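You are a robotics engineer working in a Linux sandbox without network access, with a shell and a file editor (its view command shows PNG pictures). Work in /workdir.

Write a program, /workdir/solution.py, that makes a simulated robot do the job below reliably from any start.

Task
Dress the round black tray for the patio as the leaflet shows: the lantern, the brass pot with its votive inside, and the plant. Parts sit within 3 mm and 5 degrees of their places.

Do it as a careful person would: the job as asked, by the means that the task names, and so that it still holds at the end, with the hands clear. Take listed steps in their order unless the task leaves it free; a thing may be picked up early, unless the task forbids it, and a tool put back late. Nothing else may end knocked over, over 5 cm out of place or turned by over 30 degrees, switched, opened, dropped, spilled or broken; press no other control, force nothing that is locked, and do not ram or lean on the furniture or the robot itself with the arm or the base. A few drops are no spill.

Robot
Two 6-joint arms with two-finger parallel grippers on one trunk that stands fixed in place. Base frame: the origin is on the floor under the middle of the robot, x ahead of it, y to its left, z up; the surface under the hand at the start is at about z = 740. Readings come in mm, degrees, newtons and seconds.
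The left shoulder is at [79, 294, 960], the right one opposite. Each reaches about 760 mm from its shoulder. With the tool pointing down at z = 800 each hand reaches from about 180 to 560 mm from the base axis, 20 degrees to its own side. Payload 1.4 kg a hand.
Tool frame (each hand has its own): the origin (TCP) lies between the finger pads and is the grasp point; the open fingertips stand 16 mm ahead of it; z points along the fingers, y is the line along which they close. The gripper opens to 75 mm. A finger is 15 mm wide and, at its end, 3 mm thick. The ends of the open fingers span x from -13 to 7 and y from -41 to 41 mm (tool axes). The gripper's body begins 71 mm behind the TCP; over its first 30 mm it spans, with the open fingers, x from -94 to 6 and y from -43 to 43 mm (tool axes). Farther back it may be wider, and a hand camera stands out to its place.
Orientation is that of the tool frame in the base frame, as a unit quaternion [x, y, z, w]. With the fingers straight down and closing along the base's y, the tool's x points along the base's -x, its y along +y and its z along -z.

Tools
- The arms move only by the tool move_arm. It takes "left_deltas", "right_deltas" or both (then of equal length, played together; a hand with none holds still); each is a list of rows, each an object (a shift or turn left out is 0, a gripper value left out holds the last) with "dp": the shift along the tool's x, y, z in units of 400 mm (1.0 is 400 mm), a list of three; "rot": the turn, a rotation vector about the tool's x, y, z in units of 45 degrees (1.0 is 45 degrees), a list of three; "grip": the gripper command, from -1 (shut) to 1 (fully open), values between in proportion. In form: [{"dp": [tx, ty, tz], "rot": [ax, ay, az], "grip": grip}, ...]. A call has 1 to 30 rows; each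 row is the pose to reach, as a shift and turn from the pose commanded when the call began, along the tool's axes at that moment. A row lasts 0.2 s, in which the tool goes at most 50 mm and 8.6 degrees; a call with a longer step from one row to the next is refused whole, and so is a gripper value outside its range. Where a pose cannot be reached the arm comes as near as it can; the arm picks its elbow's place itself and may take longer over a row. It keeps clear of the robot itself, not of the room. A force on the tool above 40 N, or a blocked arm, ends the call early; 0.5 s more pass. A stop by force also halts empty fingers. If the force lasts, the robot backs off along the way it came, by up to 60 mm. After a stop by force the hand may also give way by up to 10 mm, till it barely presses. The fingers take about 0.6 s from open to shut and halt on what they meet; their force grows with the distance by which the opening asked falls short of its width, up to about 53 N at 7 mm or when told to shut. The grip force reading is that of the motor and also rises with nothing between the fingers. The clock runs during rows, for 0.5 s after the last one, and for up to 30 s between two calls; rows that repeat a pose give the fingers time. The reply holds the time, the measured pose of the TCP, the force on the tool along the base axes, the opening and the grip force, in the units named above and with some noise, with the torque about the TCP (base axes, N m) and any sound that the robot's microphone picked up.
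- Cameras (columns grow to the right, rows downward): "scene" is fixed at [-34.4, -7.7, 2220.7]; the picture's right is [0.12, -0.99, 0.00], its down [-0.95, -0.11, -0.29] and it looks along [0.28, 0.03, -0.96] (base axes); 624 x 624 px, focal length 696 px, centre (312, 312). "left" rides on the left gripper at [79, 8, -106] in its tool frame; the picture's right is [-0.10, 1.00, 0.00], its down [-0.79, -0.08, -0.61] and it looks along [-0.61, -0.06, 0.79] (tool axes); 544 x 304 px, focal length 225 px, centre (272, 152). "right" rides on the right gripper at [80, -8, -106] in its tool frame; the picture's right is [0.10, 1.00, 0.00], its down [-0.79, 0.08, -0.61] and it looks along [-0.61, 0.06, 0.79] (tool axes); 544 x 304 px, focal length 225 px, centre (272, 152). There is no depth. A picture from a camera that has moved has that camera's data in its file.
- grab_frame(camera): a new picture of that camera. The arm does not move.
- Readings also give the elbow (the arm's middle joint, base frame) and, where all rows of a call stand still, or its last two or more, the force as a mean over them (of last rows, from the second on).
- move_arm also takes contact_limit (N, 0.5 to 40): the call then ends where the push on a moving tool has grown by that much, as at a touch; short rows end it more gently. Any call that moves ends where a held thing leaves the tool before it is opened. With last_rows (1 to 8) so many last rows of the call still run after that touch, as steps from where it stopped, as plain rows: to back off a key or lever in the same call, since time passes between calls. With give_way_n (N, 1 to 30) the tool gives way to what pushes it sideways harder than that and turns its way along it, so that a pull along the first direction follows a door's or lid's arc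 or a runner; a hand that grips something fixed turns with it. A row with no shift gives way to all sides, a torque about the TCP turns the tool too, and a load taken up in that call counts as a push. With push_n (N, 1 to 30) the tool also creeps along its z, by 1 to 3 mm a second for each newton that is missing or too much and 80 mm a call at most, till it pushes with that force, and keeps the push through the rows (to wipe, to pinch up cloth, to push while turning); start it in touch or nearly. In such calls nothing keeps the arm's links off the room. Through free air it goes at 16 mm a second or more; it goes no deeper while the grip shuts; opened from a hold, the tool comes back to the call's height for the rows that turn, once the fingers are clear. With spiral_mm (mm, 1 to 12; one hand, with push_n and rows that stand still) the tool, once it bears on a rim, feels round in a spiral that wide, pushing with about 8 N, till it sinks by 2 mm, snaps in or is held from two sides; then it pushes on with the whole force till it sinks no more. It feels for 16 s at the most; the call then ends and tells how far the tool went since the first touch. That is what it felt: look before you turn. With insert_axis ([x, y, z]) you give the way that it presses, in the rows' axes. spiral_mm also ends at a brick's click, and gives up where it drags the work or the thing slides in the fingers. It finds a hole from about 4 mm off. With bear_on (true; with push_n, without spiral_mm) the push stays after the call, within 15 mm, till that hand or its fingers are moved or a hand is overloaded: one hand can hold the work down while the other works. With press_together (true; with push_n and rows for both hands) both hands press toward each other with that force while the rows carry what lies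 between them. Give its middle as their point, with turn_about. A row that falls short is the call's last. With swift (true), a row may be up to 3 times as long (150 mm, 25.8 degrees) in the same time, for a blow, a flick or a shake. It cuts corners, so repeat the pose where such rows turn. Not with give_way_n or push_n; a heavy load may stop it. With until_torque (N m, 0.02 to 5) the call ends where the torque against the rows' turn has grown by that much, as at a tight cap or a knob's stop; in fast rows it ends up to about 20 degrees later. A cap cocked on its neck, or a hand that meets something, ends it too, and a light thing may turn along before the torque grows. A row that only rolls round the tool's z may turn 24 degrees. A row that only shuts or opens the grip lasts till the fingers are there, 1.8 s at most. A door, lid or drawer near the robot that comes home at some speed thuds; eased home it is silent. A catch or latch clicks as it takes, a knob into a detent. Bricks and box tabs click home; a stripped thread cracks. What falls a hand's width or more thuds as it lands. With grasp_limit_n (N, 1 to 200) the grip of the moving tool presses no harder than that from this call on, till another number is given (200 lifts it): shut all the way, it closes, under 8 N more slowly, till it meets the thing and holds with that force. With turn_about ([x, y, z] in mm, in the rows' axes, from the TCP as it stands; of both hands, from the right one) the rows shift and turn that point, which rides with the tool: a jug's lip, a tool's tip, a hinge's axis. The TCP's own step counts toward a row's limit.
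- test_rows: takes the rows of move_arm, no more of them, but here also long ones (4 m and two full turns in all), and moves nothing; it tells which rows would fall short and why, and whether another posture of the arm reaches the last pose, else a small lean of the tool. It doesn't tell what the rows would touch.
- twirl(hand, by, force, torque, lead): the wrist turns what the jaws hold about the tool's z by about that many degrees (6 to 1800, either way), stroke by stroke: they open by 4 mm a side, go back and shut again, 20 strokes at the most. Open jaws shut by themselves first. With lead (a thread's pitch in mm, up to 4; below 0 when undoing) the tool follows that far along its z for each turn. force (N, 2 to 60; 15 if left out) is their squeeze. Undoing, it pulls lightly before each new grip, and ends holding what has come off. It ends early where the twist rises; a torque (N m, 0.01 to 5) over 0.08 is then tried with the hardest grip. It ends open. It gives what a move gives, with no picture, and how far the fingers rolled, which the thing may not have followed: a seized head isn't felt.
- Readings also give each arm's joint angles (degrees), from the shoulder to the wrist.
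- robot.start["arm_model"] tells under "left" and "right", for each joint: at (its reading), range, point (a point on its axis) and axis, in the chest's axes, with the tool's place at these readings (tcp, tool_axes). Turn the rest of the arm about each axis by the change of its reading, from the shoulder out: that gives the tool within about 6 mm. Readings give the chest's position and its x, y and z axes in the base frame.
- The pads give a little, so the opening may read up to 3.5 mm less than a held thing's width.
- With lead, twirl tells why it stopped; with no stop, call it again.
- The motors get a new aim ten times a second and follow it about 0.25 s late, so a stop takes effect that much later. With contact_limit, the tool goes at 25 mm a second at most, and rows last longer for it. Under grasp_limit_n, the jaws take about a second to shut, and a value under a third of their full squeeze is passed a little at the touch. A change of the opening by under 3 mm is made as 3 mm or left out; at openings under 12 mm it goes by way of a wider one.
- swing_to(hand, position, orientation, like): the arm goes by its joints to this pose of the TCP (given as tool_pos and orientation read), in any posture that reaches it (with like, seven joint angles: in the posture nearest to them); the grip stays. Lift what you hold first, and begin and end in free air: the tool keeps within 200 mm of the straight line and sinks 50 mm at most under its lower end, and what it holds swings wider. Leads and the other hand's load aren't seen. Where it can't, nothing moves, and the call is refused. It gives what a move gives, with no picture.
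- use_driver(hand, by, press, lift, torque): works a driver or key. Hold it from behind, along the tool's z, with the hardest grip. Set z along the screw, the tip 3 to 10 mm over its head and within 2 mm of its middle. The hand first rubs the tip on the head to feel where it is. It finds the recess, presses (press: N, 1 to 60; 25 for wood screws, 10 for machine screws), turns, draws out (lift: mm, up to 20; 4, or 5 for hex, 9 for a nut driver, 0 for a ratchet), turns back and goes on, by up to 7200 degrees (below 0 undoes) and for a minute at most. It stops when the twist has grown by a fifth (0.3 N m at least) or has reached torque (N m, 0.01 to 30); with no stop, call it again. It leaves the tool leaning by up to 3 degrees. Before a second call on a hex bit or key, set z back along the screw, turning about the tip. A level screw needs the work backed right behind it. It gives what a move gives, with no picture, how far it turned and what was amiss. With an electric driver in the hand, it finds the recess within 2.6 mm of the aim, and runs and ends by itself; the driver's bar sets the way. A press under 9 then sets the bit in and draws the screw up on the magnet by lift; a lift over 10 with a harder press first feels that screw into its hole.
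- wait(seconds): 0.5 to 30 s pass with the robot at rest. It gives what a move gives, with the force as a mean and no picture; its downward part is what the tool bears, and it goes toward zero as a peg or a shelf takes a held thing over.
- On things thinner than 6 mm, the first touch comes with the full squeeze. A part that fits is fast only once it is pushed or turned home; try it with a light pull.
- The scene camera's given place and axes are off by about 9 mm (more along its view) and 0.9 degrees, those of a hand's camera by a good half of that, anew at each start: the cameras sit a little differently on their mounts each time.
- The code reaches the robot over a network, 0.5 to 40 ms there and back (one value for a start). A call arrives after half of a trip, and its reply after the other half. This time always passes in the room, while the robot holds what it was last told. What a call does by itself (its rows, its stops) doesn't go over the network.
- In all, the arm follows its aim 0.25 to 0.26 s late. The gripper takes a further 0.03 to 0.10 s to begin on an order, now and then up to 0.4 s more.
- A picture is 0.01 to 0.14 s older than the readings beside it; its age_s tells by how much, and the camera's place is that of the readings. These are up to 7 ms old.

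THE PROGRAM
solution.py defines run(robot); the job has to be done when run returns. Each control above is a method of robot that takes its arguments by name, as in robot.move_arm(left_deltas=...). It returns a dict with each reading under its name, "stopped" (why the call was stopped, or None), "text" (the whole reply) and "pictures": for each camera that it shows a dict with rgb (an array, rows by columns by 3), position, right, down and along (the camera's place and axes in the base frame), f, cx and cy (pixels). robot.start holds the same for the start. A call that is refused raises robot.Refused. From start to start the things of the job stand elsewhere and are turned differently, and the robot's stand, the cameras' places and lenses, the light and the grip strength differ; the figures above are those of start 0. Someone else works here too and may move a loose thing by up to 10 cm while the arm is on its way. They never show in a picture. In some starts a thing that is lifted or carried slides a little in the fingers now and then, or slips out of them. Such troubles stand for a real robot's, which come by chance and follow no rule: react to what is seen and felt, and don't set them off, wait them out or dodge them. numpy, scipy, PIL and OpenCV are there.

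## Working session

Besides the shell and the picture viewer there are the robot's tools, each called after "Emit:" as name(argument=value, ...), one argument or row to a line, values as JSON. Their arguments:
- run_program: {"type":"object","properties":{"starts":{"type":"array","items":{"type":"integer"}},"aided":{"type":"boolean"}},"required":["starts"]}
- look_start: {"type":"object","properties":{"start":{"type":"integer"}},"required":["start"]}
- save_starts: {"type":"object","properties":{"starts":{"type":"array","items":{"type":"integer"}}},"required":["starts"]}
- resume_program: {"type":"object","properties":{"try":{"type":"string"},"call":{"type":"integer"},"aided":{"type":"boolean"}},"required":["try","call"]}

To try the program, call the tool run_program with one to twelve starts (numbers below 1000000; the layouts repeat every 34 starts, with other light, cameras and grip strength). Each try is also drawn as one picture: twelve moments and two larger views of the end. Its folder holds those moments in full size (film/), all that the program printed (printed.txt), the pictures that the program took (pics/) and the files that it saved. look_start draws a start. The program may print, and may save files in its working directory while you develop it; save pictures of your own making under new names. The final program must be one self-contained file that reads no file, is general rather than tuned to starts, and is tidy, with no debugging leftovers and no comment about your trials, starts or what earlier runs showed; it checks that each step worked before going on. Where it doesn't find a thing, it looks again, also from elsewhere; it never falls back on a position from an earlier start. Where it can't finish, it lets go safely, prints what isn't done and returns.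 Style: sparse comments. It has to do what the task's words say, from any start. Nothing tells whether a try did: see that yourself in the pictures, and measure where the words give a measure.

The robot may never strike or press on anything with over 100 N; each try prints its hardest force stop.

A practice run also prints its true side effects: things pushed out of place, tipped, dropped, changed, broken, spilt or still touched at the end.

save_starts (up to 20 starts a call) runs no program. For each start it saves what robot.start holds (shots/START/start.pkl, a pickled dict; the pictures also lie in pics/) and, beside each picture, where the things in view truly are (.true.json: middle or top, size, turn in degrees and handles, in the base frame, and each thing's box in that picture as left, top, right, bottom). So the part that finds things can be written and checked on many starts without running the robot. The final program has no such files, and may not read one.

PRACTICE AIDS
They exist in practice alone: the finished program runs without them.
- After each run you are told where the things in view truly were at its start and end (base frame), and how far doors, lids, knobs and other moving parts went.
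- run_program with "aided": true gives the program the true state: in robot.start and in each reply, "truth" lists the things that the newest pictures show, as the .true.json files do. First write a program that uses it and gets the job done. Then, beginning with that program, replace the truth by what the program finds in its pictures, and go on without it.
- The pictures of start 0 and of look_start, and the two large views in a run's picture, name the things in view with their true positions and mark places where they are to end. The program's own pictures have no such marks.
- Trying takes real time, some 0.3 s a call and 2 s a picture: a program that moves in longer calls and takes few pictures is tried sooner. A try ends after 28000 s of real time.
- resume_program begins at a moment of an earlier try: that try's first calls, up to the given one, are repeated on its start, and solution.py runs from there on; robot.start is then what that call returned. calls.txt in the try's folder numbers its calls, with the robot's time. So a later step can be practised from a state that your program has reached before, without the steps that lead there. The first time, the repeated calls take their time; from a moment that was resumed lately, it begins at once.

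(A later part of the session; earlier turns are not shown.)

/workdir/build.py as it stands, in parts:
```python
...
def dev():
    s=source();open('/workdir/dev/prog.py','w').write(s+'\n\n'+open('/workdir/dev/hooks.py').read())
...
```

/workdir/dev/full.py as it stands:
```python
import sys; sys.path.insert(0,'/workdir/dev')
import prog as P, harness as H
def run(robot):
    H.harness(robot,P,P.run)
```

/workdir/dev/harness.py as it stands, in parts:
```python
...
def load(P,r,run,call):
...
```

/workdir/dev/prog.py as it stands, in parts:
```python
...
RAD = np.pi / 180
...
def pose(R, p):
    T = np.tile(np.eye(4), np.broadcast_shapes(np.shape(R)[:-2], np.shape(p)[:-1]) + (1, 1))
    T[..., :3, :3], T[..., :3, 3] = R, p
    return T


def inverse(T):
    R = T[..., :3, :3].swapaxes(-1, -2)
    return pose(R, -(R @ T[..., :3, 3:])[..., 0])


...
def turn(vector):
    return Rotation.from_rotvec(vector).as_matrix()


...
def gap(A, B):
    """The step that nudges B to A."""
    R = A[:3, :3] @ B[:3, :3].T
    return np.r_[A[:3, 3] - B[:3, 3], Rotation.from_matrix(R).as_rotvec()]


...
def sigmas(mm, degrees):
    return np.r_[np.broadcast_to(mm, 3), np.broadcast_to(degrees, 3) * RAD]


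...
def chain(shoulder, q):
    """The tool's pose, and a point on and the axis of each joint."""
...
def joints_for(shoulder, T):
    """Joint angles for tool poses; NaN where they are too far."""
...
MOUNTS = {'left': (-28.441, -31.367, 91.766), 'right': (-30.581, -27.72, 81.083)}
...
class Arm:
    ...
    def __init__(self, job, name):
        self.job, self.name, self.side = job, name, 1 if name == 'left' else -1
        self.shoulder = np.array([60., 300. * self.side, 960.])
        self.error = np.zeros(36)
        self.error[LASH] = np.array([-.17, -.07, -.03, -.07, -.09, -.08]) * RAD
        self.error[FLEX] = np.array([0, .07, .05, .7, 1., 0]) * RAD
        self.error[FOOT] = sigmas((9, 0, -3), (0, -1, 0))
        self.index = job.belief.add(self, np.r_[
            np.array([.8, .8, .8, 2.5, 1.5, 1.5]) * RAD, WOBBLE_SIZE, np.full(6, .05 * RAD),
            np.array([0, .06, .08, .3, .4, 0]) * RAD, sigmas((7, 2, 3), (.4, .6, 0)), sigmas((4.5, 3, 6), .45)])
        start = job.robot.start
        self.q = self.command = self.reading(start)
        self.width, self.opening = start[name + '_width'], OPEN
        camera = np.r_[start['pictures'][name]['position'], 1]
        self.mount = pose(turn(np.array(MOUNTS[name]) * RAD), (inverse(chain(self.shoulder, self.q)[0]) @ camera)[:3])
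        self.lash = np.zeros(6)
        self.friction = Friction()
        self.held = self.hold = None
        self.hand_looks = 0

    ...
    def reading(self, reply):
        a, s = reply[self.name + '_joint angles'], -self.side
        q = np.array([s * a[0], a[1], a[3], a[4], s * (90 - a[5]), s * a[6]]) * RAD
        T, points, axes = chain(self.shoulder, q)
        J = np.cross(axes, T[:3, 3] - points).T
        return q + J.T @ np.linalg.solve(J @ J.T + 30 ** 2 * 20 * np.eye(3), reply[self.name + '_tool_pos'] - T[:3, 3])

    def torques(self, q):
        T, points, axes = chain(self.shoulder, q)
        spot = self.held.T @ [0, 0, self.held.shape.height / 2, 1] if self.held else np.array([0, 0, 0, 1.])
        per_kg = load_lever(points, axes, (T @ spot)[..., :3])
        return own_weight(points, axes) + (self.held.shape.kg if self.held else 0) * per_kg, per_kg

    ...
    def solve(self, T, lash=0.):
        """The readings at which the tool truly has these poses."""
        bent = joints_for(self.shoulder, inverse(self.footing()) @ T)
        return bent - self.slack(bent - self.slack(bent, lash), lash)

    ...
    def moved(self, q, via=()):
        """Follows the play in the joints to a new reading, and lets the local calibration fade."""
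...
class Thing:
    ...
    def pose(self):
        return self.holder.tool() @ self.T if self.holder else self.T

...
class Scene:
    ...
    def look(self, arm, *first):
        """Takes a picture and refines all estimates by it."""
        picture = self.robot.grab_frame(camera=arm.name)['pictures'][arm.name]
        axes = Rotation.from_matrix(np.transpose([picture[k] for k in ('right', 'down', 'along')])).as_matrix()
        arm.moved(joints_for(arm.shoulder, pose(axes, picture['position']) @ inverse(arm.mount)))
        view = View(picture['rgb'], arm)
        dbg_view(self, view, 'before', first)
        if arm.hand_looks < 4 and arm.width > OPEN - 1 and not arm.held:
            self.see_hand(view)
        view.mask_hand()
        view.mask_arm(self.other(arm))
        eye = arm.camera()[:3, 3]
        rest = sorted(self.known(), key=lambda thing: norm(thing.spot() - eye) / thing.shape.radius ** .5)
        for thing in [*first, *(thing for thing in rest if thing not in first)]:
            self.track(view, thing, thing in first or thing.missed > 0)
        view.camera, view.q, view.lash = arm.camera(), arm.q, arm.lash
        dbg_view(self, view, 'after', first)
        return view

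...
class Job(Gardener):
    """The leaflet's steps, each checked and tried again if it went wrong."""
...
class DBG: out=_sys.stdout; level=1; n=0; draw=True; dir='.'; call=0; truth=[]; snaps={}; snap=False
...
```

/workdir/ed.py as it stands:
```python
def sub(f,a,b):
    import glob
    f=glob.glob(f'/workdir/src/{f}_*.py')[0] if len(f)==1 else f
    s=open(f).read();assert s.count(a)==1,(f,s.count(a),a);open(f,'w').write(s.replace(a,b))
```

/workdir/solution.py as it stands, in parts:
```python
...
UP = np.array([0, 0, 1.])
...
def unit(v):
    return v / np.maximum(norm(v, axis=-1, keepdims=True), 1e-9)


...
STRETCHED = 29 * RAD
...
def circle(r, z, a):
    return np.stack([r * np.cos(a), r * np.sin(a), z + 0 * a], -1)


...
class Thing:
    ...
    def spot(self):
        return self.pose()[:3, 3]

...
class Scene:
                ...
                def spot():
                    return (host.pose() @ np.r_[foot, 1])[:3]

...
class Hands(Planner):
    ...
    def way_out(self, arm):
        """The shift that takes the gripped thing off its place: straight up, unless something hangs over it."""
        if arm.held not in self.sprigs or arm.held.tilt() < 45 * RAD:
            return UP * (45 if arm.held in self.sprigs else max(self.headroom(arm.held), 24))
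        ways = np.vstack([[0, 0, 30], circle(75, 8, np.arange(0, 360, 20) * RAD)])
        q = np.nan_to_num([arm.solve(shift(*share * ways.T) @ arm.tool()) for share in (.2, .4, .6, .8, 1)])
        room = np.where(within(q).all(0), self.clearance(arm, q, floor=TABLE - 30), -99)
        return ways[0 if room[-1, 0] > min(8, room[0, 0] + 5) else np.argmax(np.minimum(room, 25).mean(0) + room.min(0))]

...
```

```bash
cd /workdir && cat > t165.py <<'EOF'
import sys,glob,pickle;sys.path.insert(0,'/workdir/dev')
from prog import *
for run in sys.argv[1:]:
  d=glob.glob(f'runs/{run}*')[0];log=pickle.load(open(d+'/log.pkl','rb'))
  for side in 'left','right':
    A=[];b=[];last=None;cs=[]
    def tool(r): return pose(Rotation.from_quat(r[side+'_orientation']).as_matrix(),r[side+'_tool_pos'])
    for c,(n,k,r) in enumerate(log):
        if n=='start': last=r
        if n=='move_arm': last=r if side+'_deltas' in k else None
        elif last and side in r['pictures']:
            T=tool(last);A.append(np.c_[T[:3,:3],np.eye(3)]);b.append(r['pictures'][side]['position']-T[:3,3]);cs.append(c)
    A=np.array(A);b=np.array(b)
    x=np.linalg.lstsq(A[:,:,:3].reshape(-1,3),b.ravel(),rcond=None)[0];r0=b-A[:,:,:3]@x
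    y=np.linalg.lstsq(A.reshape(-1,6),b.ravel(),rcond=None)[0];r1=b-A@y
    print(run,side,len(b),'mount only',x,r0.std(0),'start',r0[0],'| with base',y,r1.std(0),'start',r1[0])
print(log[0][2]['pictures'][side].keys(), [ (k,v) for k,v in log[0][2]['pictures'][side].items() if k!='rgb'])
print([ (k,v) for k,v in log[cs[5]][2].items() if k!='pictures' and k!='truth'],[ (k,v) for k,v in log[cs[5]][2]['pictures'][side].items() if k not in('rgb','png')])
EOF
OMP_NUM_THREADS=1 python t165.py 048_start456 048_start422 048_start454 048_start457
```

```text
048_start456 left 96 mount only [  79.52    8.28 -105.67] [0.35 0.32 0.21] start [0.62 0.38 0.15] | with base [  79.51    7.77 -106.16    0.4     0.7    -0.56] [0.18 0.17 0.18] start [0.23 0.19 0.21]
048_start456 right 172 mount only [  78.89   -7.43 -105.98] [0.37 0.45 0.36] start [0.26 0.73 0.57] | with base [  79.51   -7.8  -106.3     0.74    1.19    0.09] [0.17 0.16 0.18] start [ 0.16 -0.1   0.16]
048_start422 left 108 mount only [  79.31    8.11 -105.57] [0.3  0.28 0.19] start [ 0.11 -0.22  0.13] | with base [  79.51    7.81 -106.31    0.67    0.14   -0.65] [0.17 0.18 0.17] start [-0.35 -0.06  0.04]
048_start422 right 162 mount only [  78.91   -7.98 -105.99] [0.34 0.4  0.35] start [0.69 0.58 0.32] | with base [  79.51   -7.77 -106.32    1.22    0.33    0.07] [0.18 0.17 0.17] start [ 0.08  0.05 -0.09]
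048_start454 left 222 mount only [  79.95    7.93 -106.03] [0.28 0.29 0.22] start [ 0.13  0.35 -0.24] | with base [  79.5     7.8  -106.33   -0.42    0.32   -0.51] [0.18 0.19 0.17] start [ 0.11  0.18 -0.04]
048_start454 right 137 mount only [  79.7    -7.41 -106.51] [0.29 0.35 0.24] start [-0.59  0.67 -0.29] | with base [  79.49   -7.8  -106.36   -0.78    0.56   -0.  ] [0.17 0.18 0.19] start [-0.01  0.5  -0.13]
048_start457 left 100 mount only [  79.28    7.61 -105.65] [0.27 0.29 0.18] start [ 0.12 -0.4   0.47] | with base [  79.51    7.79 -106.27    0.35   -0.52   -0.52] [0.17 0.19 0.17] start [ 0.01 -0.07  0.38]
048_start457 right 183 mount only [  79.43   -8.37 -106.41] [0.47 0.27 0.2 ] start [ 0.7  -0.34  0.21] | with base [  79.48   -7.81 -106.3     0.67   -0.85    0.08] [0.19 0.18 0.17] start [ 0.08 -0.06  0.24]
dict_keys(['position', 'right', 'down', 'along', 'f', 'cx', 'cy', 'age_s', 'rgb']) [('position', array([ 170.3, -486.1, 1085.4])), ('right', array([-0.09,  1.  ,  0.01])), ('down', array([0.8 , 0.06, 0.6 ])), ('along', array([ 0.6 ,  0.06, -0.8 ])), ('f', 224.7), ('cx', 272.0), ('cy', 152.0), ('age_s', 0.048)]
[('stopped', None), ('text', 'taken'), ('taken', '')] [('position', array([ 453.2, -271.7, 1104.9])), ('right', array([0.92, 0.12, 0.38])), ('down', array([-0.08, -0.87,  0.48])), ('along', array([ 0.39, -0.47, -0.79])), ('f', 224.7), ('cx', 272.0), ('cy', 152.0), ('age_s', 0.043)]
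```

```bash
cd /workdir && cat > t166.py <<'EOF'
import sys,glob,re,numpy as np
np.set_printoptions(precision=2,suppress=True,linewidth=200)
rows=[]
for pat in sys.argv[1:]:
  for d in sorted(glob.glob(f'runs/{pat}*')):
    try: L=open(d+'/log.txt').read().split('\n')
    except: continue
    for l in L:
        m=re.match(r'\s+\[(\d+)\] play (\w) (\d+) q \[(.*?)\] err \[(.*?)\] way \[(.*?)\]',l)
        if m: rows.append([int(d.split('start')[1]),int(m[1]),m[2]=='r',*map(float,m[4].split()),*map(float,m[5].split()),*map(float,m[6].split())])
R=np.array(rows);q,e,w=R[:,3:9],R[:,9:15],R[:,15:21];t=q-e
for lo,hi in (20,32),(32,36),(36,42),(42,50),(50,70),(70,100),(100,170):
    for s in -1,1:
        m=(t[:,2]>lo)&(t[:,2]<=hi)&(w[:,2]==s)
        if m.any(): print(lo,hi,'way',s,m.sum(),'mean',e[m].mean(0),'sd',e[m].std(0))
m=t[:,2]<33
for r in R[m][:40]: print(r[:3].astype(int),r[4:7],r[10:13],r[16:19])
EOF
python t166.py 043 048 040
```

```text
20 32 way -1 4 mean [-0.04 -1.48 -0.81 -0.01 -0.13 -0.11] sd [0.13 2.31 3.52 2.4  0.13 0.19]
20 32 way 1 1 mean [ 0.22 -2.22  2.8  -1.48  0.01  0.04] sd [0. 0. 0. 0. 0. 0.]
32 36 way -1 10 mean [-0.02  0.37 -1.04  0.22 -0.01  0.27] sd [0.11 0.54 1.03 0.59 0.19 0.52]
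32 36 way 1 4 mean [ 0.07  0.03  0.45 -0.17 -0.03  0.06] sd [0.11 0.4  0.34 0.19 0.18 0.14]
36 42 way -1 45 mean [-0.   -0.07 -0.32  0.05  0.02  0.02] sd [0.15 0.72 1.47 0.95 0.32 0.19]
36 42 way 1 33 mean [ 0.01  0.09 -0.16  0.13 -0.03 -0.02] sd [0.15 0.76 1.42 0.86 0.21 0.11]
42 50 way -1 85 mean [ 0.02  0.   -0.14 -0.07 -0.01  0.03] sd [0.14 0.39 0.86 0.53 0.16 0.15]
42 50 way 1 62 mean [ 0.03 -0.1   0.2  -0.15  0.    0.  ] sd [0.13 0.65 0.92 0.79 0.22 0.24]
50 70 way -1 530 mean [-0.   -0.06 -0.03 -0.08 -0.01 -0.01] sd [0.13 0.39 0.53 0.47 0.26 0.17]
50 70 way 1 462 mean [ 0.   -0.03  0.03  0.03  0.01 -0.  ] sd [0.13 0.36 0.51 0.44 0.18 0.23]
70 100 way -1 1181 mean [-0.    0.    0.02 -0.04  0.02  0.01] sd [0.28 0.27 0.47 0.34 0.34 0.26]
70 100 way 1 1295 mean [-0.01 -0.03 -0.01  0.05  0.03 -0.01] sd [0.26 0.24 0.41 0.39 0.4  0.29]
100 170 way -1 1418 mean [ 0.    0.01  0.07 -0.08  0.03 -0.01] sd [0.21 0.26 0.4  0.47 0.4  0.28]
100 170 way 1 2581 mean [ 0.   -0.   -0.05  0.03  0.02  0.  ] sd [0.21 0.29 0.38 0.47 0.44 0.3 ]
[431 685   1] [69.42 30.18 73.15] [-1.52 -1.65  0.71] [-1. -1.  1.]
[454 447   0] [69.79 28.89 64.19] [ 1.53 -3.24  1.45] [ 1. -1.  1.]
[456 599   1] [75.51 27.38 22.96] [-0.97 -3.28  1.67] [-1. -1.  1.]
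[415 820   1] [77.39 28.02 64.04] [ 1.52 -3.48  1.69] [ 1. -1.  1.]
[415 824   1] [53.79 33.41 74.63] [-2.22  2.8  -1.48] [-1.  1.  1.]
[433 512   1] [67.85 33.22 63.76] [-4.96  5.15 -4.11] [-1. -1.  1.]
```

```bash
cd /workdir && sed -n 135,160p src/a_geom.py; grep -n "joints_for\|\.mount" src/*.py | cut -c1-170; python - <<'EOF'
import pickle,glob
d=glob.glob('/workdir/runs/048_start456*')[0];log=pickle.load(open(d+'/log.pkl','rb'))
for c in 585,587,589:
    p=log[c][2]['pictures']['right'];print([list(map(float,p[k])) for k in('position','right','down','along')])
EOF
```

```text
    return T, np.stack(points + points[-1:], -2), np.stack(axes, -2)


def joints_for(shoulder, T):
    """Joint angles for tool poses; NaN where they are too far."""
    w = T[..., :3, 3] - T[..., :3, :3] @ TCP - shoulder
    swing = np.arctan2(w[..., Y], w[..., X])
    M = spin(Z, -swing) @ T
    pitch = np.arctan2(M[..., 0, 2], M[..., 2, 2]) % (2 * np.pi)
    u = np.hypot(w[..., X], w[..., Y]) - OFFSET - WRIST * np.sin(pitch)
    v = w[..., Z] - WRIST * np.cos(pitch)
    c = (u * u + v * v - UPPER ** 2 - FORE ** 2) / (2 * UPPER * FORE)
    bend = np.arccos(np.where(abs(c) <= 1, c, np.nan))
    lift = np.arctan2(u, v) - np.arctan2(FORE * np.sin(bend), UPPER + FORE * c)
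    return np.stack([swing, lift, bend + CRANK, pitch - lift - bend - CRANK,
                     np.arcsin(np.clip(M[..., 1, 2], -1, 1)), np.arctan2(M[..., 1, 0], M[..., 1, 1])], -1)


def within(q, spare=0.):
    return ((q > LOW + spare) & (q < HIGH - spare) & (q[..., 2:3] > STRETCHED + spare)).all(-1)


def load_lever(points, axes, spot):
    """Torque at each joint (N m) from one kilogram at this spot."""
    return (np.cross(spot[..., None, :] - points, [0, 0, -9.8e-3]) * axes).sum(-1)

src/a_geom.py:138:def joints_for(shoulder, T):
src/c_arm.py:74:        self.mount = pose(turn(np.array(MOUNTS[name]) * RAD), (inverse(chain(self.shoulder, self.q)[0]) @ camera)[:3])
src/c_arm.py:126:        return nudged(self.mount, self.error[LENS])
src/c_arm.py:133:        bent = joints_for(self.shoulder, inverse(self.footing()) @ T)
src/e_scene.py:46:        arm.moved(joints_for(arm.shoulder, pose(axes, picture['position']) @ inverse(arm.mount)))
[[642.9, -299.7, 805.0], [-0.7916, 0.545, -0.2764], [-0.2185, 0.1699, 0.9609], [0.5707, 0.8211, -0.0155]]
[[658.8, -303.4, 785.2], [-0.7764, 0.5468, -0.3131], [-0.2661, 0.1659, 0.9496], [0.5712, 0.8207, 0.0167]]
[[655.3, -304.6, 783.7], [-0.7793, 0.5488, -0.3027], [-0.2522, 0.1676, 0.9531], [0.5737, 0.819, 0.0078]]
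```

```bash
cd /workdir && cat > t167.py <<'EOF'
import sys,glob,pickle;sys.path.insert(0,'/workdir/dev')
from prog import *
def cam(p): return pose(Rotation.from_matrix(np.transpose([p[k] for k in ('right','down','along')])).as_matrix(),p['position'])
for run in sys.argv[1:]:
  d=glob.glob(f'runs/{run}*')[0];log=pickle.load(open(d+'/log.pkl','rb'))
  last={};D=[];E=[];mv={}
  for c,(n,k,r) in enumerate(log):
    if n=='move_arm':
        for s in 'left','right':
            if s+'_deltas' in k: last.pop(s,None);mv[s]=r
    elif n=='grab_frame':
        s=k['camera'];T=cam(r['pictures'][s])
        if s in last: D.append(gap(T,last[s])/sigmas(1,1))
        elif s in mv:
            a=mv[s][s+'_joint angles'];g=1 if s=='right' else -1
            q=np.array([g*a[0],a[1],a[3],a[4],g*(90-a[5]),g*a[6]])*RAD
            M=chain(np.array([60.,-300*g,960]),q)[0]@pose(turn(np.array(MOUNTS[s])*RAD),[79.5,-7.8*g,-106.3])
            E.append([g,*(M[:3,:3].T@gap(T,M)[3:]/RAD)])
        last[s]=T
  D=np.array(D);E=np.array(E);print(run,len(D),'still',D.std(0),abs(D).max(0))
  for g in -1,1: print('    vs joints',g,np.round(E[E[:,0]==g,1:].mean(0),3),np.round(E[E[:,0]==g,1:].std(0),3))
EOF
OMP_NUM_THREADS=1 python t167.py 048_start456 048_start422 048_start454 048_start457
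```

```text
048_start456 35 still [0.41 0.09 0.35 0.02 0.08 0.03] [1.4  0.2  1.3  0.07 0.4  0.1 ]
    vs joints -1 [-0.04 -0.01  0.02] [0.06 0.06 0.06]
    vs joints 1 [-0.03 -0.04 -0.02] [0.06 0.07 0.06]
048_start422 44 still [0.38 0.18 0.26 0.03 0.05 0.04] [1.5  0.5  0.8  0.08 0.12 0.17]
    vs joints -1 [ 0.01 -0.03  0.04] [0.04 0.04 0.04]
    vs joints 1 [ 0.   -0.04  0.04] [0.04 0.04 0.05]
048_start454 27 still [0.44 0.27 0.28 0.06 0.07 0.06] [1.8  1.   1.   0.19 0.25 0.18]
    vs joints -1 [-0.02 -0.03  0.  ] [0.05 0.05 0.04]
    vs joints 1 [ 0.02 -0.03  0.01] [0.05 0.05 0.05]
048_start457 28 still [0.51 0.19 0.23 0.02 0.05 0.04] [1.9  0.8  0.7  0.07 0.17 0.12]
    vs joints -1 [-0.02  0.03  0.07] [0.09 0.08 0.06]
    vs joints 1 [-0.06 -0.01  0.01] [0.09 0.09 0.05]
```

```bash
cd /workdir && python - <<'EOF'
from ed import sub
sub('c', """        camera = np.r_[start['pictures'][name]['position'], 1]
        self.mount = pose(turn(np.array(MOUNTS[name]) * RAD), (inverse(chain(self.shoulder, self.q)[0]) @ camera)[:3])
        self.lash = np.zeros(6)
""", """        self.mount = pose(turn(np.array(MOUNTS[name]) * RAD), [79.5, 7.8 * self.side, -106.3])
        self.lash, self.camera_offsets = np.zeros(6), []
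        self.pictured(start['pictures'][name])
""")
sub('c', """    def torques(self, q):
""", """    def pictured(self, picture):
        \"\"\"Refines the reading by the camera's pose in a picture, whose place is given with a steady offset.\"\"\"
        T, points, axes = chain(self.shoulder, self.q)
        camera = T @ self.mount
        off = gap(pose(np.transpose([picture[k] for k in ('right', 'down', 'along')]), picture['position']), camera)
        self.camera_offsets.append(off * [1, 1, 1, 0, 0, 0])
        J = np.c_[np.cross(axes, camera[:3, 3] - points), axes].T
        noise = np.diag(sigmas(.13, .03) / (.05 * RAD)) ** 2
        self.moved(self.q + J.T @ np.linalg.solve(J @ J.T + noise, off - np.median(self.camera_offsets, 0)))

    def torques(self, q):
""")
sub('e', """        axes = Rotation.from_matrix(np.transpose([picture[k] for k in ('right', 'down', 'along')])).as_matrix()
        arm.moved(joints_for(arm.shoulder, pose(axes, picture['position']) @ inverse(arm.mount)))
""", """        arm.pictured(picture)
""")
EOF
cat > t168.py <<'EOF'
# size of the picture's correction to the reading, old way and new way
import sys,glob,pickle;sys.path.insert(0,'/workdir/dev')
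import build;build.dev()
from prog import *
DBG.level=0
for run in sys.argv[1:]:
    d=glob.glob(f'runs/{run}*')[0];log=pickle.load(open(d+'/log.pkl','rb'))
    class R: start=log[0][2]
    job=Job(R);old=[];new=[]
    m={a:pose(a.mount[:3,:3],(inverse(chain(a.shoulder,a.reading(R.start))[0])@np.r_[R.start['pictures'][a.name]['position'],1])[:3]) for a in job.arms}
    for n,k,r in log[1:]:
        if n=='move_arm':
            for a in job.arms: a.moved(a.reading(r))
        else:
            a=job.left if k['camera']=='left' else job.right;p=r['pictures'][a.name];q=a.q
            old.append((joints_for(a.shoulder,pose(np.transpose([p[k] for k in ('right','down','along')]),p['position'])@inverse(m[a]))-q)/RAD)
            a.pictured(p);new.append((a.q-q)/RAD)
    print(run,'old rms',np.sqrt(np.nanmean(np.square(old),0)),'new rms',np.sqrt(np.mean(np.square(new),0)),'max',abs(np.array(new)).max(0))
EOF
OMP_NUM_THREADS=1 python t168.py 048_start456 048_start422 048_start454 048_start457; cat build.py
```

```text
048_start456 old rms [0.13 0.32 0.57 0.33 0.06 0.17] new rms [0.02 0.02 0.02 0.04 0.04 0.03] max [0.07 0.08 0.07 0.1  0.1  0.08]
048_start422 old rms [0.17 0.21 0.33 0.18 0.06 0.21] new rms [0.02 0.02 0.02 0.02 0.02 0.04] max [0.07 0.05 0.06 0.06 0.06 0.09]
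048_start454 old rms [0.11 0.16 0.24 0.15 0.06 0.12] new rms [0.02 0.02 0.02 0.02 0.03 0.03] max [0.07 0.07 0.07 0.07 0.07 0.09]
048_start457 old rms [0.11 0.19 0.29 0.22 0.11 0.11] new rms [0.02 0.04 0.02 0.05 0.07 0.03] max [0.07 0.09 0.07 0.13 0.15 0.08]
import ast,glob,re,sys
def source(): return ''.join(open(f).read() for f in sorted(glob.glob('/workdir/src/*.py')))
def dev():
    s=source();open('/workdir/dev/prog.py','w').write(s+'\n\n'+open('/workdir/dev/hooks.py').read())
def clean():
    s=source();lines=s.split('\n');drop=set();put={}
    def isdbg(n): return isinstance(n,ast.Expr) and isinstance(n.value,ast.Call) and getattr(n.value.func,'id','').startswith('dbg') or lines[n.lineno-1].endswith('# dbg')
    for node in ast.walk(ast.parse(s)):
        for field in ('body','orelse','finalbody'):
            body=getattr(node,field,None)
            if isinstance(body,list) and body:
                bad=[n for n in body if isdbg(n)]
                for n in bad: drop|=set(range(n.lineno-1,n.end_lineno))
                if len(bad)==len(body): put[body[0].lineno-1]=' '*body[0].col_offset+'continue'
                if isinstance(node,ast.ExceptHandler) and node.name and not any(isinstance(x,ast.Name) and x.id==node.name for n in body if n not in bad for x in ast.walk(n)):
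                    put[node.lineno-1]=lines[node.lineno-1].replace(' as '+node.name,'')
    out='\n'.join(put.get(k,l) for k,l in enumerate(lines) if k not in drop or k in put)
    assert 'dbg' not in out,[l for l in out.split('\n') if 'dbg' in l]
    compile(out,'solution.py','exec')
    return out
if __name__=='__main__':
    dev();open('/workdir/dev/final.py','w').write(clean())
    if 'final' in sys.argv: open('/workdir/solution.py','w').write(clean())
    if 'dev' in sys.argv: open('/workdir/solution.py','w').write(open('/workdir/dev/full.py').read())
```

```bash
cd /workdir && python - <<'EOF'
from ed import sub
sub('g', """        \"\"\"The shift that takes the gripped thing off its place: straight up, unless something hangs over it.\"\"\"""",
"""        \"\"\"The shift that takes the gripped thing off its place: up, unless something hangs over it.\"\"\"""")
sub('g', """        ways = np.vstack([[0, 0, 30], circle(75, 8, np.arange(0, 360, 20) * RAD)])
""", """        inward = unit((arm.shoulder - arm.held.spot()) * [1, 1, 0]) * np.interp(arm.q[2] - STRETCHED, (10 * RAD, 25 * RAD), (12, 0))
        ways = np.vstack([30 * UP + inward, circle(75, 8, np.arange(0, 360, 20) * RAD)])
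""")
EOF
python build.py dev; cat dev/full.py; cat t113.py | head -40
```

```text
import sys; sys.path.insert(0,'/workdir/dev')
import prog as P, harness as H
def run(robot):
    H.harness(robot,P,P.run)
import sys, re, glob, collections, numpy as np
np.set_printoptions(precision=2, suppress=True, linewidth=200)
PLAN = {'planter': (7.7, -84.7)}
PLAN.update({k: (-76.7, 35.8) for k in ('pot', 'votive', 'pot lid')}); PLAN.update({k: (69.9, 48.3) for k in ('lantern base', 'candle', 'sleeve', 'lantern lid')})
data = collections.defaultdict(list)
for f in sorted(glob.glob('runs/0*/log.txt')):
    run = f.split('/')[1]
    if not sys.argv[1] <= run[:3] <= sys.argv[2]: continue
    true, got, hand, first = {}, {}, {}, {}
    for line in open(f):
        m = re.match(r'\s*\[(\d+)\]\s*(.*)', line)
        if not m: continue
        t = m[2]
        if t.startswith('look'): eye = t.split()[2]
        if t.startswith('|'):
            for n, v in re.findall(r'\| ([a-z ]+) true \[([^\]]*)\]', t): true[n] = np.array(list(map(float, v.split())))[:2]
        g = re.match(r'gripped ([a-z ]+) \d', t)
        if g: hand[g[1]] = eye
        p = re.match(r'placed ([a-z ]+) \[', t)
        if p: first[p[1]] = true[p[1]] - true['tray'] - PLAN[p[1]]
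    for n in first:
        data[n, hand[n]].append(np.r_[first[n], true[n] - true['tray'] - PLAN[n]])
for k in sorted(data):
    v = np.array(data[k]); r = np.linalg.norm(v[:, 2:], axis=1)
    print(k, len(v), 'placed mean', v[:, :2].mean(0), 'sd', v[:, :2].std(0), '| last mean', v[:, 2:].mean(0), 'sd', v[:, 2:].std(0), 'max', np.sort(r)[-3:])
```

Emit:
run_program(
  starts=[456,422,388,445,452,453,329,442,448,454],
  aided=true,
)

```text
start 456: the program ran to its end; ended at 1426 s after 791 calls; force stops 0; side effects: none; picture: runs/049_start456/film.png
truly, at the start (base frame, mm): round tray middle [414.0, 1.0, 750.0], turned -2.0 degrees; lantern base middle [285.0, 253.0, 754.0], turned -88.0 degrees; battery candle middle [407.0, 310.0, 785.0], turned 27.0 degrees; lattice sleeve middle [619.0, 394.0, 815.0], turned -24.0 degrees; lantern lid middle [255.0, 411.0, 761.0], turned -89.0 degrees; brass pot middle [310.0, -253.0, 771.0], turned -82.0 degrees; scented votive middle [453.0, 223.0, 762.0], turned 149.0 degrees; pot lid middle [293.0, -404.0, 762.0], turned -95.0 degrees; round planter middle [463.0, -254.0, 789.0], turned -96.0 degrees; boxwood sprig middle [356.0, -513.0, 762.0], turned 91.0 degrees; boxwood sprig middle [703.0, -391.0, 763.0], turned 59.0 degrees; boxwood sprig middle [749.0, -158.0, 763.0], turned 152.0 degrees; boxwood sprig middle [733.0, -255.0, 762.0], turned -29.0 degrees; face panel middle [330.0, -670.0, 756.0], turned -90.0 degrees; panel rest middle [330.0, -670.0, 746.0], turned -90.0 degrees; sprig block middle [431.0, -399.0, 760.0], turned -96.0 degrees
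truly, at the end (base frame, mm): round tray middle [414.0, 1.0, 750.0], turned -2.0 degrees; lantern base middle [485.0, 49.0, 759.0], turned -78.0 degrees; lattice sleeve middle [484.0, 50.0, 827.0], turned -58.0 degrees; lantern lid middle [483.0, 50.0, 916.0], turned -179.0 degrees; brass pot middle [337.0, 37.0, 776.0], turned -48.0 degrees; pot lid middle [337.0, 37.0, 822.0], turned -15.0 degrees; round planter middle [423.0, -83.0, 794.0], turned -90.0 degrees; boxwood sprig middle [448.0, -59.0, 858.0], turned 143.0 degrees; boxwood sprig middle [447.0, -108.0, 858.0], turned -36.0 degrees; boxwood sprig middle [399.0, -108.0, 858.0], turned -54.0 degrees; boxwood sprig middle [399.0, -59.0, 858.0], turned 54.0 degrees; face panel middle [330.0, -670.0, 756.0], turned -90.0 degrees; panel rest middle [330.0, -670.0, 746.0], turned -90.0 degrees; time plate middle [370.0, 645.0, 758.0], turned -90.0 degrees; sprig block middle [431.0, -399.0, 760.0], turned -96.0 degrees; day plate middle [435.0, 620.0, 758.0], turned -90.0 degrees
The tray is dressed.

start 422: the program ran to its end; ended at 1253 s after 664 calls; force stops 0; side effects: none; picture: runs/049_start422/film.png
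truly, at the start (base frame, mm): round tray middle [414.0, 1.0, 750.0], turned -2.0 degrees; lantern base middle [285.0, 253.0, 754.0], turned -88.0 degrees; battery candle middle [407.0, 310.0, 785.0], turned 27.0 degrees; lattice sleeve middle [619.0, 394.0, 815.0], turned -24.0 degrees; lantern lid middle [255.0, 411.0, 761.0], turned -89.0 degrees; brass pot middle [310.0, -253.0, 771.0], turned -82.0 degrees; scented votive middle [453.0, 223.0, 762.0], turned 149.0 degrees; pot lid middle [293.0, -404.0, 762.0], turned -95.0 degrees; round planter middle [463.0, -254.0, 789.0], turned -96.0 degrees; boxwood sprig middle [356.0, -513.0, 762.0], turned 91.0 degrees; boxwood sprig middle [703.0, -391.0, 763.0], turned 59.0 degrees; boxwood sprig middle [749.0, -158.0, 763.0], turned 152.0 degrees; boxwood sprig middle [733.0, -255.0, 762.0], turned -29.0 degrees; sprig block middle [431.0, -399.0, 760.0], turned -96.0 degrees
truly, at the end (base frame, mm): round tray middle [414.0, 1.0, 750.0], turned -2.0 degrees; lantern base middle [484.0, 49.0, 759.0], turned -59.0 degrees; lattice sleeve middle [485.0, 49.0, 827.0], turned -64.0 degrees; lantern lid middle [483.0, 49.0, 916.0], turned -179.0 degrees; brass pot middle [337.0, 36.0, 776.0], turned -52.0 degrees; pot lid middle [336.0, 37.0, 822.0], turned -15.0 degrees; round planter middle [424.0, -85.0, 794.0], turned -90.0 degrees; boxwood sprig middle [449.0, -60.0, 858.0], turned 146.0 degrees; boxwood sprig middle [449.0, -109.0, 858.0], turned -36.0 degrees; boxwood sprig middle [401.0, -108.0, 858.0], turned -56.0 degrees; boxwood sprig middle [400.0, -60.0, 858.0], turned 55.0 degrees; face panel middle [330.0, -670.0, 756.0], turned -90.0 degrees; panel rest middle [330.0, -670.0, 746.0], turned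 -90.0 degrees; time plate middle [370.0, 645.0, 758.0], turned -90.0 degrees; sprig block middle [431.0, -399.0, 760.0], turned -96.0 degrees; day plate middle [435.0, 620.0, 758.0], turned -90.0 degrees
The tray is dressed.

start 388: the program ran to its end; ended at 1252 s after 689 calls; force stops 0; side effects: none; picture: runs/049_start388/film.png
truly, at the start (base frame, mm): round tray middle [414.0, 1.0, 750.0], turned -2.0 degrees; lantern base middle [285.0, 253.0, 754.0], turned -88.0 degrees; battery candle middle [407.0, 310.0, 785.0], turned 27.0 degrees; lattice sleeve middle [619.0, 394.0, 815.0], turned -24.0 degrees; lantern lid middle [255.0, 411.0, 761.0], turned -89.0 degrees; brass pot middle [310.0, -253.0, 771.0], turned -82.0 degrees; scented votive middle [453.0, 223.0, 762.0], turned 149.0 degrees; pot lid middle [293.0, -404.0, 762.0], turned -95.0 degrees; round planter middle [463.0, -254.0, 789.0], turned -96.0 degrees; boxwood sprig middle [356.0, -513.0, 762.0], turned 91.0 degrees; boxwood sprig middle [703.0, -391.0, 763.0], turned 59.0 degrees; boxwood sprig middle [749.0, -158.0, 763.0], turned 152.0 degrees; boxwood sprig middle [733.0, -255.0, 762.0], turned -29.0 degrees; face panel middle [330.0, -670.0, 756.0], turned -90.0 degrees; panel rest middle [330.0, -670.0, 746.0], turned -90.0 degrees; sprig block middle [431.0, -399.0, 760.0], turned -96.0 degrees
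truly, at the end (base frame, mm): round tray middle [414.0, 1.0, 750.0], turned -2.0 degrees; lantern base middle [484.0, 50.0, 759.0], turned -78.0 degrees; battery candle middle [484.0, 50.0, 797.0], turned -3.0 degrees; lattice sleeve middle [483.0, 49.0, 827.0], turned -59.0 degrees; lantern lid middle [483.0, 49.0, 916.0], turned -179.0 degrees; brass pot middle [338.0, 36.0, 776.0], turned -50.0 degrees; pot lid middle [337.0, 36.0, 822.0], turned -15.0 degrees; round planter middle [423.0, -83.0, 794.0], turned -90.0 degrees; boxwood sprig middle [447.0, -57.0, 858.0], turned 145.0 degrees; boxwood sprig middle [449.0, -107.0, 858.0], turned -35.0 degrees; boxwood sprig middle [400.0, -106.0, 858.0], turned -90.0 degrees; boxwood sprig middle [400.0, -58.0, 858.0], turned 62.0 degrees; face panel middle [330.0, -670.0, 756.0], turned -90.0 degrees; panel rest middle [330.0, -670.0, 746.0], turned -90.0 degrees; time plate middle [370.0, 645.0, 758.0], turned -90.0 degrees; sprig block middle [431.0, -399.0, 760.0], turned -96.0 degrees
The tray is dressed.

start 445: the program ran to its end; ended at 1226 s after 682 calls; force stops 0; side effects: none; picture: runs/049_start445/film.png
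truly, at the start (base frame, mm): round tray middle [431.0, 102.0, 750.0], turned -91.0 degrees; lantern base middle [423.0, 347.0, 754.0], turned -91.0 degrees; battery candle middle [538.0, 384.0, 785.0], turned -35.0 degrees; lattice sleeve middle [488.0, 506.0, 815.0], turned -89.0 degrees; lantern lid middle [315.0, 521.0, 761.0], turned -94.0 degrees; brass pot middle [326.0, -154.0, 771.0], turned -113.0 degrees; scented votive middle [649.0, 435.0, 762.0], turned 28.0 degrees; pot lid middle [312.0, -298.0, 762.0], turned -82.0 degrees; round planter middle [493.0, -151.0, 789.0], turned 109.0 degrees; boxwood sprig middle [773.0, -304.0, 763.0], turned 23.0 degrees; boxwood sprig middle [671.0, -107.0, 765.0], turned 164.0 degrees; boxwood sprig middle [468.0, -412.0, 762.0], turned -97.0 degrees; boxwood sprig middle [326.0, -405.0, 762.0], turned -15.0 degrees; face panel middle [380.0, -570.0, 756.0], turned -90.0 degrees; panel rest middle [380.0, -570.0, 746.0], turned -90.0 degrees; sprig block middle [510.0, -310.0, 760.0], turned -90.0 degrees
truly, at the end (base frame, mm): round tray middle [431.0, 102.0, 750.0], turned -91.0 degrees; lantern base middle [501.0, 151.0, 759.0], turned -121.0 degrees; lattice sleeve middle [500.0, 151.0, 827.0], turned -129.0 degrees; lantern lid middle [501.0, 151.0, 916.0], turned -154.0 degrees; brass pot middle [354.0, 139.0, 776.0], turned -78.0 degrees; pot lid middle [354.0, 139.0, 822.0], turned -11.0 degrees; round planter middle [439.0, 16.0, 794.0], turned 90.0 degrees; boxwood sprig middle [415.0, 42.0, 858.0], turned -46.0 degrees; boxwood sprig middle [415.0, -8.0, 858.0], turned -177.0 degrees; boxwood sprig middle [465.0, -7.0, 858.0], turned 145.0 degrees; boxwood sprig middle [464.0, 41.0, 858.0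], turned 93.0 degrees; face panel middle [380.0, -570.0, 756.0], turned -90.0 degrees; panel rest middle [380.0, -570.0, 746.0], turned -90.0 degrees
The tray is dressed.

start 452: the program ran to its end; ended at 1167 s after 653 calls; force stops 0; side effects: none; picture: runs/049_start452/film.png
truly, at the start (base frame, mm): round tray middle [464.0, -11.0, 750.0], turned -89.0 degrees; lantern base middle [399.0, 237.0, 754.0], turned 2.0 degrees; battery candle middle [571.0, 282.0, 785.0], turned 38.0 degrees; lattice sleeve middle [503.0, 423.0, 815.0], turned 55.0 degrees; lantern lid middle [336.0, 417.0, 761.0], turned -6.0 degrees; brass pot middle [307.0, -270.0, 771.0], turned -93.0 degrees; scented votive middle [579.0, 199.0, 762.0], turned -105.0 degrees; pot lid middle [363.0, -401.0, 762.0], turned -88.0 degrees; round planter middle [478.0, -264.0, 789.0], turned -91.0 degrees; boxwood sprig middle [765.0, -230.0, 762.0], turned 105.0 degrees; boxwood sprig middle [649.0, -483.0, 762.0], turned 104.0 degrees; boxwood sprig middle [637.0, -265.0, 762.0], turned -155.0 degrees; boxwood sprig middle [375.0, -508.0, 762.0], turned -63.0 degrees; time plate middle [420.0, 645.0, 758.0], turned -90.0 degrees; face panel middle [380.0, -670.0, 756.0], turned -90.0 degrees; day plate middle [485.0, 620.0, 758.0], turned -90.0 degrees
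truly, at the end (base frame, mm): round tray middle [464.0, -11.0, 750.0], turned -89.0 degrees; lantern base middle [534.0, 37.0, 759.0], turned -18.0 degrees; battery candle middle [534.0, 37.0, 797.0], turned 7.0 degrees; lattice sleeve middle [535.0, 37.0, 827.0], turned -2.0 degrees; lantern lid middle [535.0, 37.0, 916.0], turned -56.0 degrees; brass pot middle [389.0, 24.0, 776.0], turned -57.0 degrees; pot lid middle [388.0, 24.0, 822.0], turned -26.0 degrees; round planter middle [473.0, -97.0, 794.0], turned -90.0 degrees; boxwood sprig middle [449.0, -121.0, 858.0], turned 143.0 degrees; boxwood sprig middle [449.0, -72.0, 858.0], turned 126.0 degrees; boxwood sprig middle [498.0, -72.0, 858.0], turned 133.0 degrees; boxwood sprig middle [499.0, -124.0, 858.0], turned 143.0 degrees; face panel middle [380.0, -670.0, 756.0], turned -90.0 degrees; panel rest middle [380.0, -670.0, 746.0], turned -90.0 degrees; time plate middle [420.0, 645.0, 758.0], turned -90.0 degrees
The tray is dressed.

start 453: the program ran to its end; ended at 1366 s after 752 calls; force stops 0; side effects: none; picture: runs/049_start453/film.png
truly, at the start (base frame, mm): round tray middle [359.0, -62.0, 750.0], turned -88.0 degrees; lantern base middle [237.0, 196.0, 754.0], turned -93.0 degrees; battery candle middle [434.0, 166.0, 785.0], turned -3.0 degrees; lattice sleeve middle [512.0, 330.0, 815.0], turned 87.0 degrees; lantern lid middle [341.0, 339.0, 761.0], turned -13.0 degrees; brass pot middle [270.0, -310.0, 771.0], turned -177.0 degrees; scented votive middle [514.0, 151.0, 762.0], turned -72.0 degrees; pot lid middle [242.0, -459.0, 762.0], turned -5.0 degrees; round planter middle [405.0, -310.0, 789.0], turned -90.0 degrees; boxwood sprig middle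 [503.0, -260.0, 762.0], turned 17.0 degrees; boxwood sprig middle [738.0, -259.0, 762.0], turned -55.0 degrees; boxwood sprig middle [575.0, -555.0, 762.0], turned -171.0 degrees; boxwood sprig middle [466.0, -558.0, 762.0], turned 64.0 degrees; face panel middle [280.0, -720.0, 756.0], turned -90.0 degrees; panel rest middle [280.0, -720.0, 746.0], turned -90.0 degrees; sprig block middle [410.0, -460.0, 760.0], turned -90.0 degrees
truly, at the end (base frame, mm): round tray middle [359.0, -62.0, 750.0], turned -88.0 degrees; lantern base middle [430.0, -13.0, 759.0], turned -53.0 degrees; lattice sleeve middle [429.0, -13.0, 827.0], turned 43.0 degrees; lantern lid middle [429.0, -13.0, 916.0], turned -63.0 degrees; brass pot middle [281.0, -25.0, 776.0], turned -77.0 degrees; pot lid middle [282.0, -26.0, 822.0], turned 106.0 degrees; round planter middle [365.0, -147.0, 794.0], turned -90.0 degrees; boxwood sprig middle [391.0, -122.0, 858.0], turned 92.0 degrees; boxwood sprig middle [341.0, -172.0, 858.0], turned 76.0 degrees; boxwood sprig middle [389.0, -171.0, 858.0], turned 180.0 degrees; boxwood sprig middle [341.0, -123.0, 858.0], turned 95.0 degrees; time plate middle [320.0, 595.0, 758.0], turned -90.0 degrees; face panel middle [280.0, -720.0, 756.0], turned -90.0 degrees; panel rest middle [280.0, -720.0, 746.0], turned -90.0 degrees; day plate middle [385.0, 570.0, 758.0], turned -90.0 degrees; sprig block middle [410.0, -460.0, 760.0], turned -90.0 degrees
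The tray is dressed.

start 329: the program ran to its end; ended at 1204 s after 674 calls; force stops 0; side effects: none; picture: runs/049_start329/film.png
truly, at the start (base frame, mm): round tray middle [463.0, 62.0, 750.0], turned -90.0 degrees; lantern base middle [364.0, 303.0, 754.0], turned -86.0 degrees; battery candle middle [544.0, 335.0, 785.0], turned -178.0 degrees; lattice sleeve middle [525.0, 452.0, 815.0], turned 117.0 degrees; lantern lid middle [373.0, 442.0, 761.0], turned -84.0 degrees; brass pot middle [341.0, -204.0, 771.0], turned -105.0 degrees; scented votive middle [474.0, 274.0, 762.0], turned 45.0 degrees; pot lid middle [325.0, -348.0, 762.0], turned -95.0 degrees; round planter middle [496.0, -186.0, 789.0], turned -93.0 degrees; boxwood sprig middle [466.0, -466.0, 762.0], turned 83.0 degrees; boxwood sprig middle [782.0, -288.0, 763.0], turned 43.0 degrees; boxwood sprig middle [354.0, -462.0, 762.0], turned -46.0 degrees; boxwood sprig middle [591.0, -344.0, 762.0], turned 169.0 degrees; face panel middle [380.0, -620.0, 756.0], turned -90.0 degrees; panel rest middle [380.0, -620.0, 746.0], turned -90.0 degrees; sprig block middle [506.0, -347.0, 760.0], turned -107.0 degrees
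truly, at the end (base frame, mm): round tray middle [463.0, 62.0, 750.0], turned -90.0 degrees; lantern base middle [533.0, 111.0, 759.0], turned -106.0 degrees; lattice sleeve middle [533.0, 110.0, 827.0], turned 82.0 degrees; lantern lid middle [534.0, 110.0, 916.0], turned -124.0 degrees; brass pot middle [386.0, 98.0, 776.0], turned -74.0 degrees; pot lid middle [386.0, 99.0, 822.0], turned -35.0 degrees; round planter middle [472.0, -22.0, 794.0], turned -90.0 degrees; boxwood sprig middle [496.0, -46.0, 858.0], turned -145.0 degrees; boxwood sprig middle [445.0, -47.0, 858.0], turned -79.0 degrees; boxwood sprig middle [496.0, 3.0, 858.0], turned 104.0 degrees; boxwood sprig middle [445.0, 4.0, 858.0], turned 94.0 degrees; face panel middle [380.0, -620.0, 756.0], turned -90.0 degrees; panel rest middle [380.0, -620.0, 746.0], turned -90.0 degrees; time plate middle [420.0, 695.0, 758.0], turned -90.0 degrees
The tray is dressed.

start 442: the program ran to its end; ended at 1207 s after 646 calls; force stops 0; side effects: none; picture: runs/049_start442/film.png
truly, at the start (base frame, mm): round tray middle [345.0, 45.0, 750.0], turned -90.0 degrees; lantern base middle [237.0, 296.0, 754.0], turned -89.0 degrees; battery candle middle [556.0, 370.0, 785.0], turned -37.0 degrees; lattice sleeve middle [396.0, 442.0, 815.0], turned -142.0 degrees; lantern lid middle [202.0, 462.0, 761.0], turned -90.0 degrees; brass pot middle [224.0, -193.0, 771.0], turned 2.0 degrees; scented votive middle [367.0, 277.0, 762.0], turned 28.0 degrees; pot lid middle [239.0, -432.0, 762.0], turned -163.0 degrees; round planter middle [368.0, -211.0, 789.0], turned -20.0 degrees; boxwood sprig middle [595.0, -375.0, 763.0], turned 6.0 degrees; boxwood sprig middle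 [574.0, -221.0, 762.0], turned 127.0 degrees; boxwood sprig middle [203.0, -292.0, 762.0], turned 39.0 degrees; boxwood sprig middle [528.0, -315.0, 763.0], turned -135.0 degrees; sprig block middle [410.0, -360.0, 760.0], turned -90.0 degrees; tray leaflet middle [675.0, 59.0, 873.0], turned -91.0 degrees
truly, at the end (base frame, mm): round tray middle [345.0, 45.0, 750.0], turned -90.0 degrees; lantern base middle [415.0, 94.0, 759.0], turned -69.0 degrees; battery candle middle [414.0, 93.0, 797.0], turned -74.0 degrees; lattice sleeve middle [415.0, 93.0, 827.0], turned 164.0 degrees; lantern lid middle [414.0, 94.0, 916.0], turned 170.0 degrees; brass pot middle [269.0, 80.0, 776.0], turned 68.0 degrees; pot lid middle [268.0, 80.0, 822.0], turned -43.0 degrees; round planter middle [353.0, -40.0, 794.0], turned 0.0 degrees; boxwood sprig middle [378.0, -64.0, 858.0], turned 121.0 degrees; boxwood sprig middle [328.0, -62.0, 858.0], turned 144.0 degrees; boxwood sprig middle [378.0, -15.0, 858.0], turned 142.0 degrees; boxwood sprig middle [328.0, -15.0, 858.0], turned 129.0 degrees; face panel middle [280.0, -620.0, 756.0], turned -90.0 degrees; panel rest middle [280.0, -620.0, 746.0], turned -90.0 degrees; time plate middle [320.0, 695.0, 758.0], turned -90.0 degrees; day plate middle [385.0, 670.0, 758.0], turned -90.0 degrees
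The tray is dressed.

start 448: the program ran to its end; ended at 1143 s after 621 calls; force stops 0; side effects: none; picture: runs/049_start448/film.png
truly, at the start (base frame, mm): round tray middle [351.0, 7.0, 750.0], turned -88.0 degrees; lantern base middle [275.0, 256.0, 754.0], turned -92.0 degrees; battery candle middle [359.0, 456.0, 785.0], turned -98.0 degrees; lattice sleeve middle [425.0, 356.0, 815.0], turned -91.0 degrees; lantern lid middle [219.0, 402.0, 761.0], turned -99.0 degrees; brass pot middle [215.0, -257.0, 771.0], turned -107.0 degrees; scented votive middle [541.0, 225.0, 762.0], turned -168.0 degrees; pot lid middle [253.0, -406.0, 762.0], turned -93.0 degrees; round planter middle [416.0, -257.0, 789.0], turned -30.0 degrees; boxwood sprig middle [300.0, -510.0, 762.0], turned 46.0 degrees; boxwood sprig middle [518.0, -344.0, 763.0], turned 51.0 degrees; boxwood sprig middle [230.0, -521.0, 762.0], turned -149.0 degrees; boxwood sprig middle [570.0, -478.0, 762.0], turned 104.0 degrees; face panel middle [272.0, -687.0, 756.0], turned -91.0 degrees; panel rest middle [272.0, -687.0, 746.0], turned -91.0 degrees; letterbox hatch middle [420.0, -670.0, 753.0], turned -90.0 degrees
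truly, at the end (base frame, mm): round tray middle [351.0, 6.0, 750.0], turned -88.0 degrees; lantern base middle [421.0, 56.0, 759.0], turned -92.0 degrees; lattice sleeve middle [422.0, 54.0, 827.0], turned -132.0 degrees; lantern lid middle [421.0, 54.0, 916.0], turned 91.0 degrees; brass pot middle [276.0, 42.0, 776.0], turned -94.0 degrees; pot lid middle [274.0, 43.0, 822.0], turned 17.0 degrees; round planter middle [360.0, -77.0, 794.0], turned 0.0 degrees; boxwood sprig middle [385.0, -100.0, 858.0], turned 144.0 degrees; boxwood sprig middle [338.0, -100.0, 858.0], turned 25.0 degrees; boxwood sprig middle [338.0, -53.0, 858.0], turned 90.0 degrees; boxwood sprig middle [385.0, -51.0, 858.0], turned 144.0 degrees; face panel middle [272.0, -687.0, 756.0], turned -91.0 degrees; time plate middle [320.0, 645.0, 758.0], turned -90.0 degrees; panel rest middle [272.0, -687.0, 746.0], turned -91.0 degrees; day plate middle [385.0, 620.0, 758.0], turned -90.0 degrees; sprig block middle [410.0, -410.0, 760.0], turned -90.0 degrees
The tray is dressed.

start 454: the program ran to its end; ended at 1288 s after 715 calls; force stops 0; side effects: none; picture: runs/049_start454/film.png
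truly, at the start (base frame, mm): round tray middle [439.0, 154.0, 750.0], turned -86.0 degrees; lantern base middle [363.0, 412.0, 754.0], turned -98.0 degrees; battery candle middle [638.0, 525.0, 785.0], turned 162.0 degrees; lattice sleeve middle [517.0, 521.0, 815.0], turned 81.0 degrees; lantern lid middle [327.0, 562.0, 761.0], turned -76.0 degrees; brass pot middle [325.0, -109.0, 771.0], turned 111.0 degrees; scented votive middle [553.0, 368.0, 762.0], turned -59.0 degrees; pot lid middle [311.0, -250.0, 762.0], turned 85.0 degrees; round planter middle [491.0, -116.0, 789.0], turned -101.0 degrees; boxwood sprig middle [699.0, -191.0, 762.0], turned -112.0 degrees; boxwood sprig middle [377.0, -375.0, 762.0], turned 69.0 degrees; boxwood sprig middle [423.0, -280.0, 762.0], turned 169.0 degrees; boxwood sprig middle [712.0, -95.0, 762.0], turned -81.0 degrees; face panel middle [380.0, -520.0, 756.0], turned -90.0 degrees; panel rest middle [380.0, -520.0, 746.0], turned -90.0 degrees; sprig block middle [510.0, -260.0, 760.0], turned -90.0 degrees
truly, at the end (base frame, mm): round tray middle [439.0, 154.0, 750.0], turned -86.0 degrees; lantern base middle [509.0, 202.0, 759.0], turned -128.0 degrees; battery candle middle [510.0, 202.0, 797.0], turned 133.0 degrees; lattice sleeve middle [508.0, 203.0, 827.0], turned 30.0 degrees; lantern lid middle [507.0, 202.0, 916.0], turned -136.0 degrees; brass pot middle [363.0, 190.0, 776.0], turned 146.0 degrees; pot lid middle [363.0, 191.0, 822.0], turned 117.0 degrees; round planter middle [447.0, 70.0, 794.0], turned -90.0 degrees; boxwood sprig middle [421.0, 93.0, 858.0], turned 92.0 degrees; boxwood sprig middle [472.0, 46.0, 858.0], turned 167.0 degrees; boxwood sprig middle [472.0, 95.0, 858.0],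 turned 136.0 degrees; boxwood sprig middle [806.0, -143.0, 763.0], turned -111.0 degrees; face panel middle [380.0, -520.0, 756.0], turned -90.0 degrees; panel rest middle [380.0, -520.0, 746.0], turned -90.0 degrees
Stopped: no sprig is within reach.
Not in place: sprig.
```

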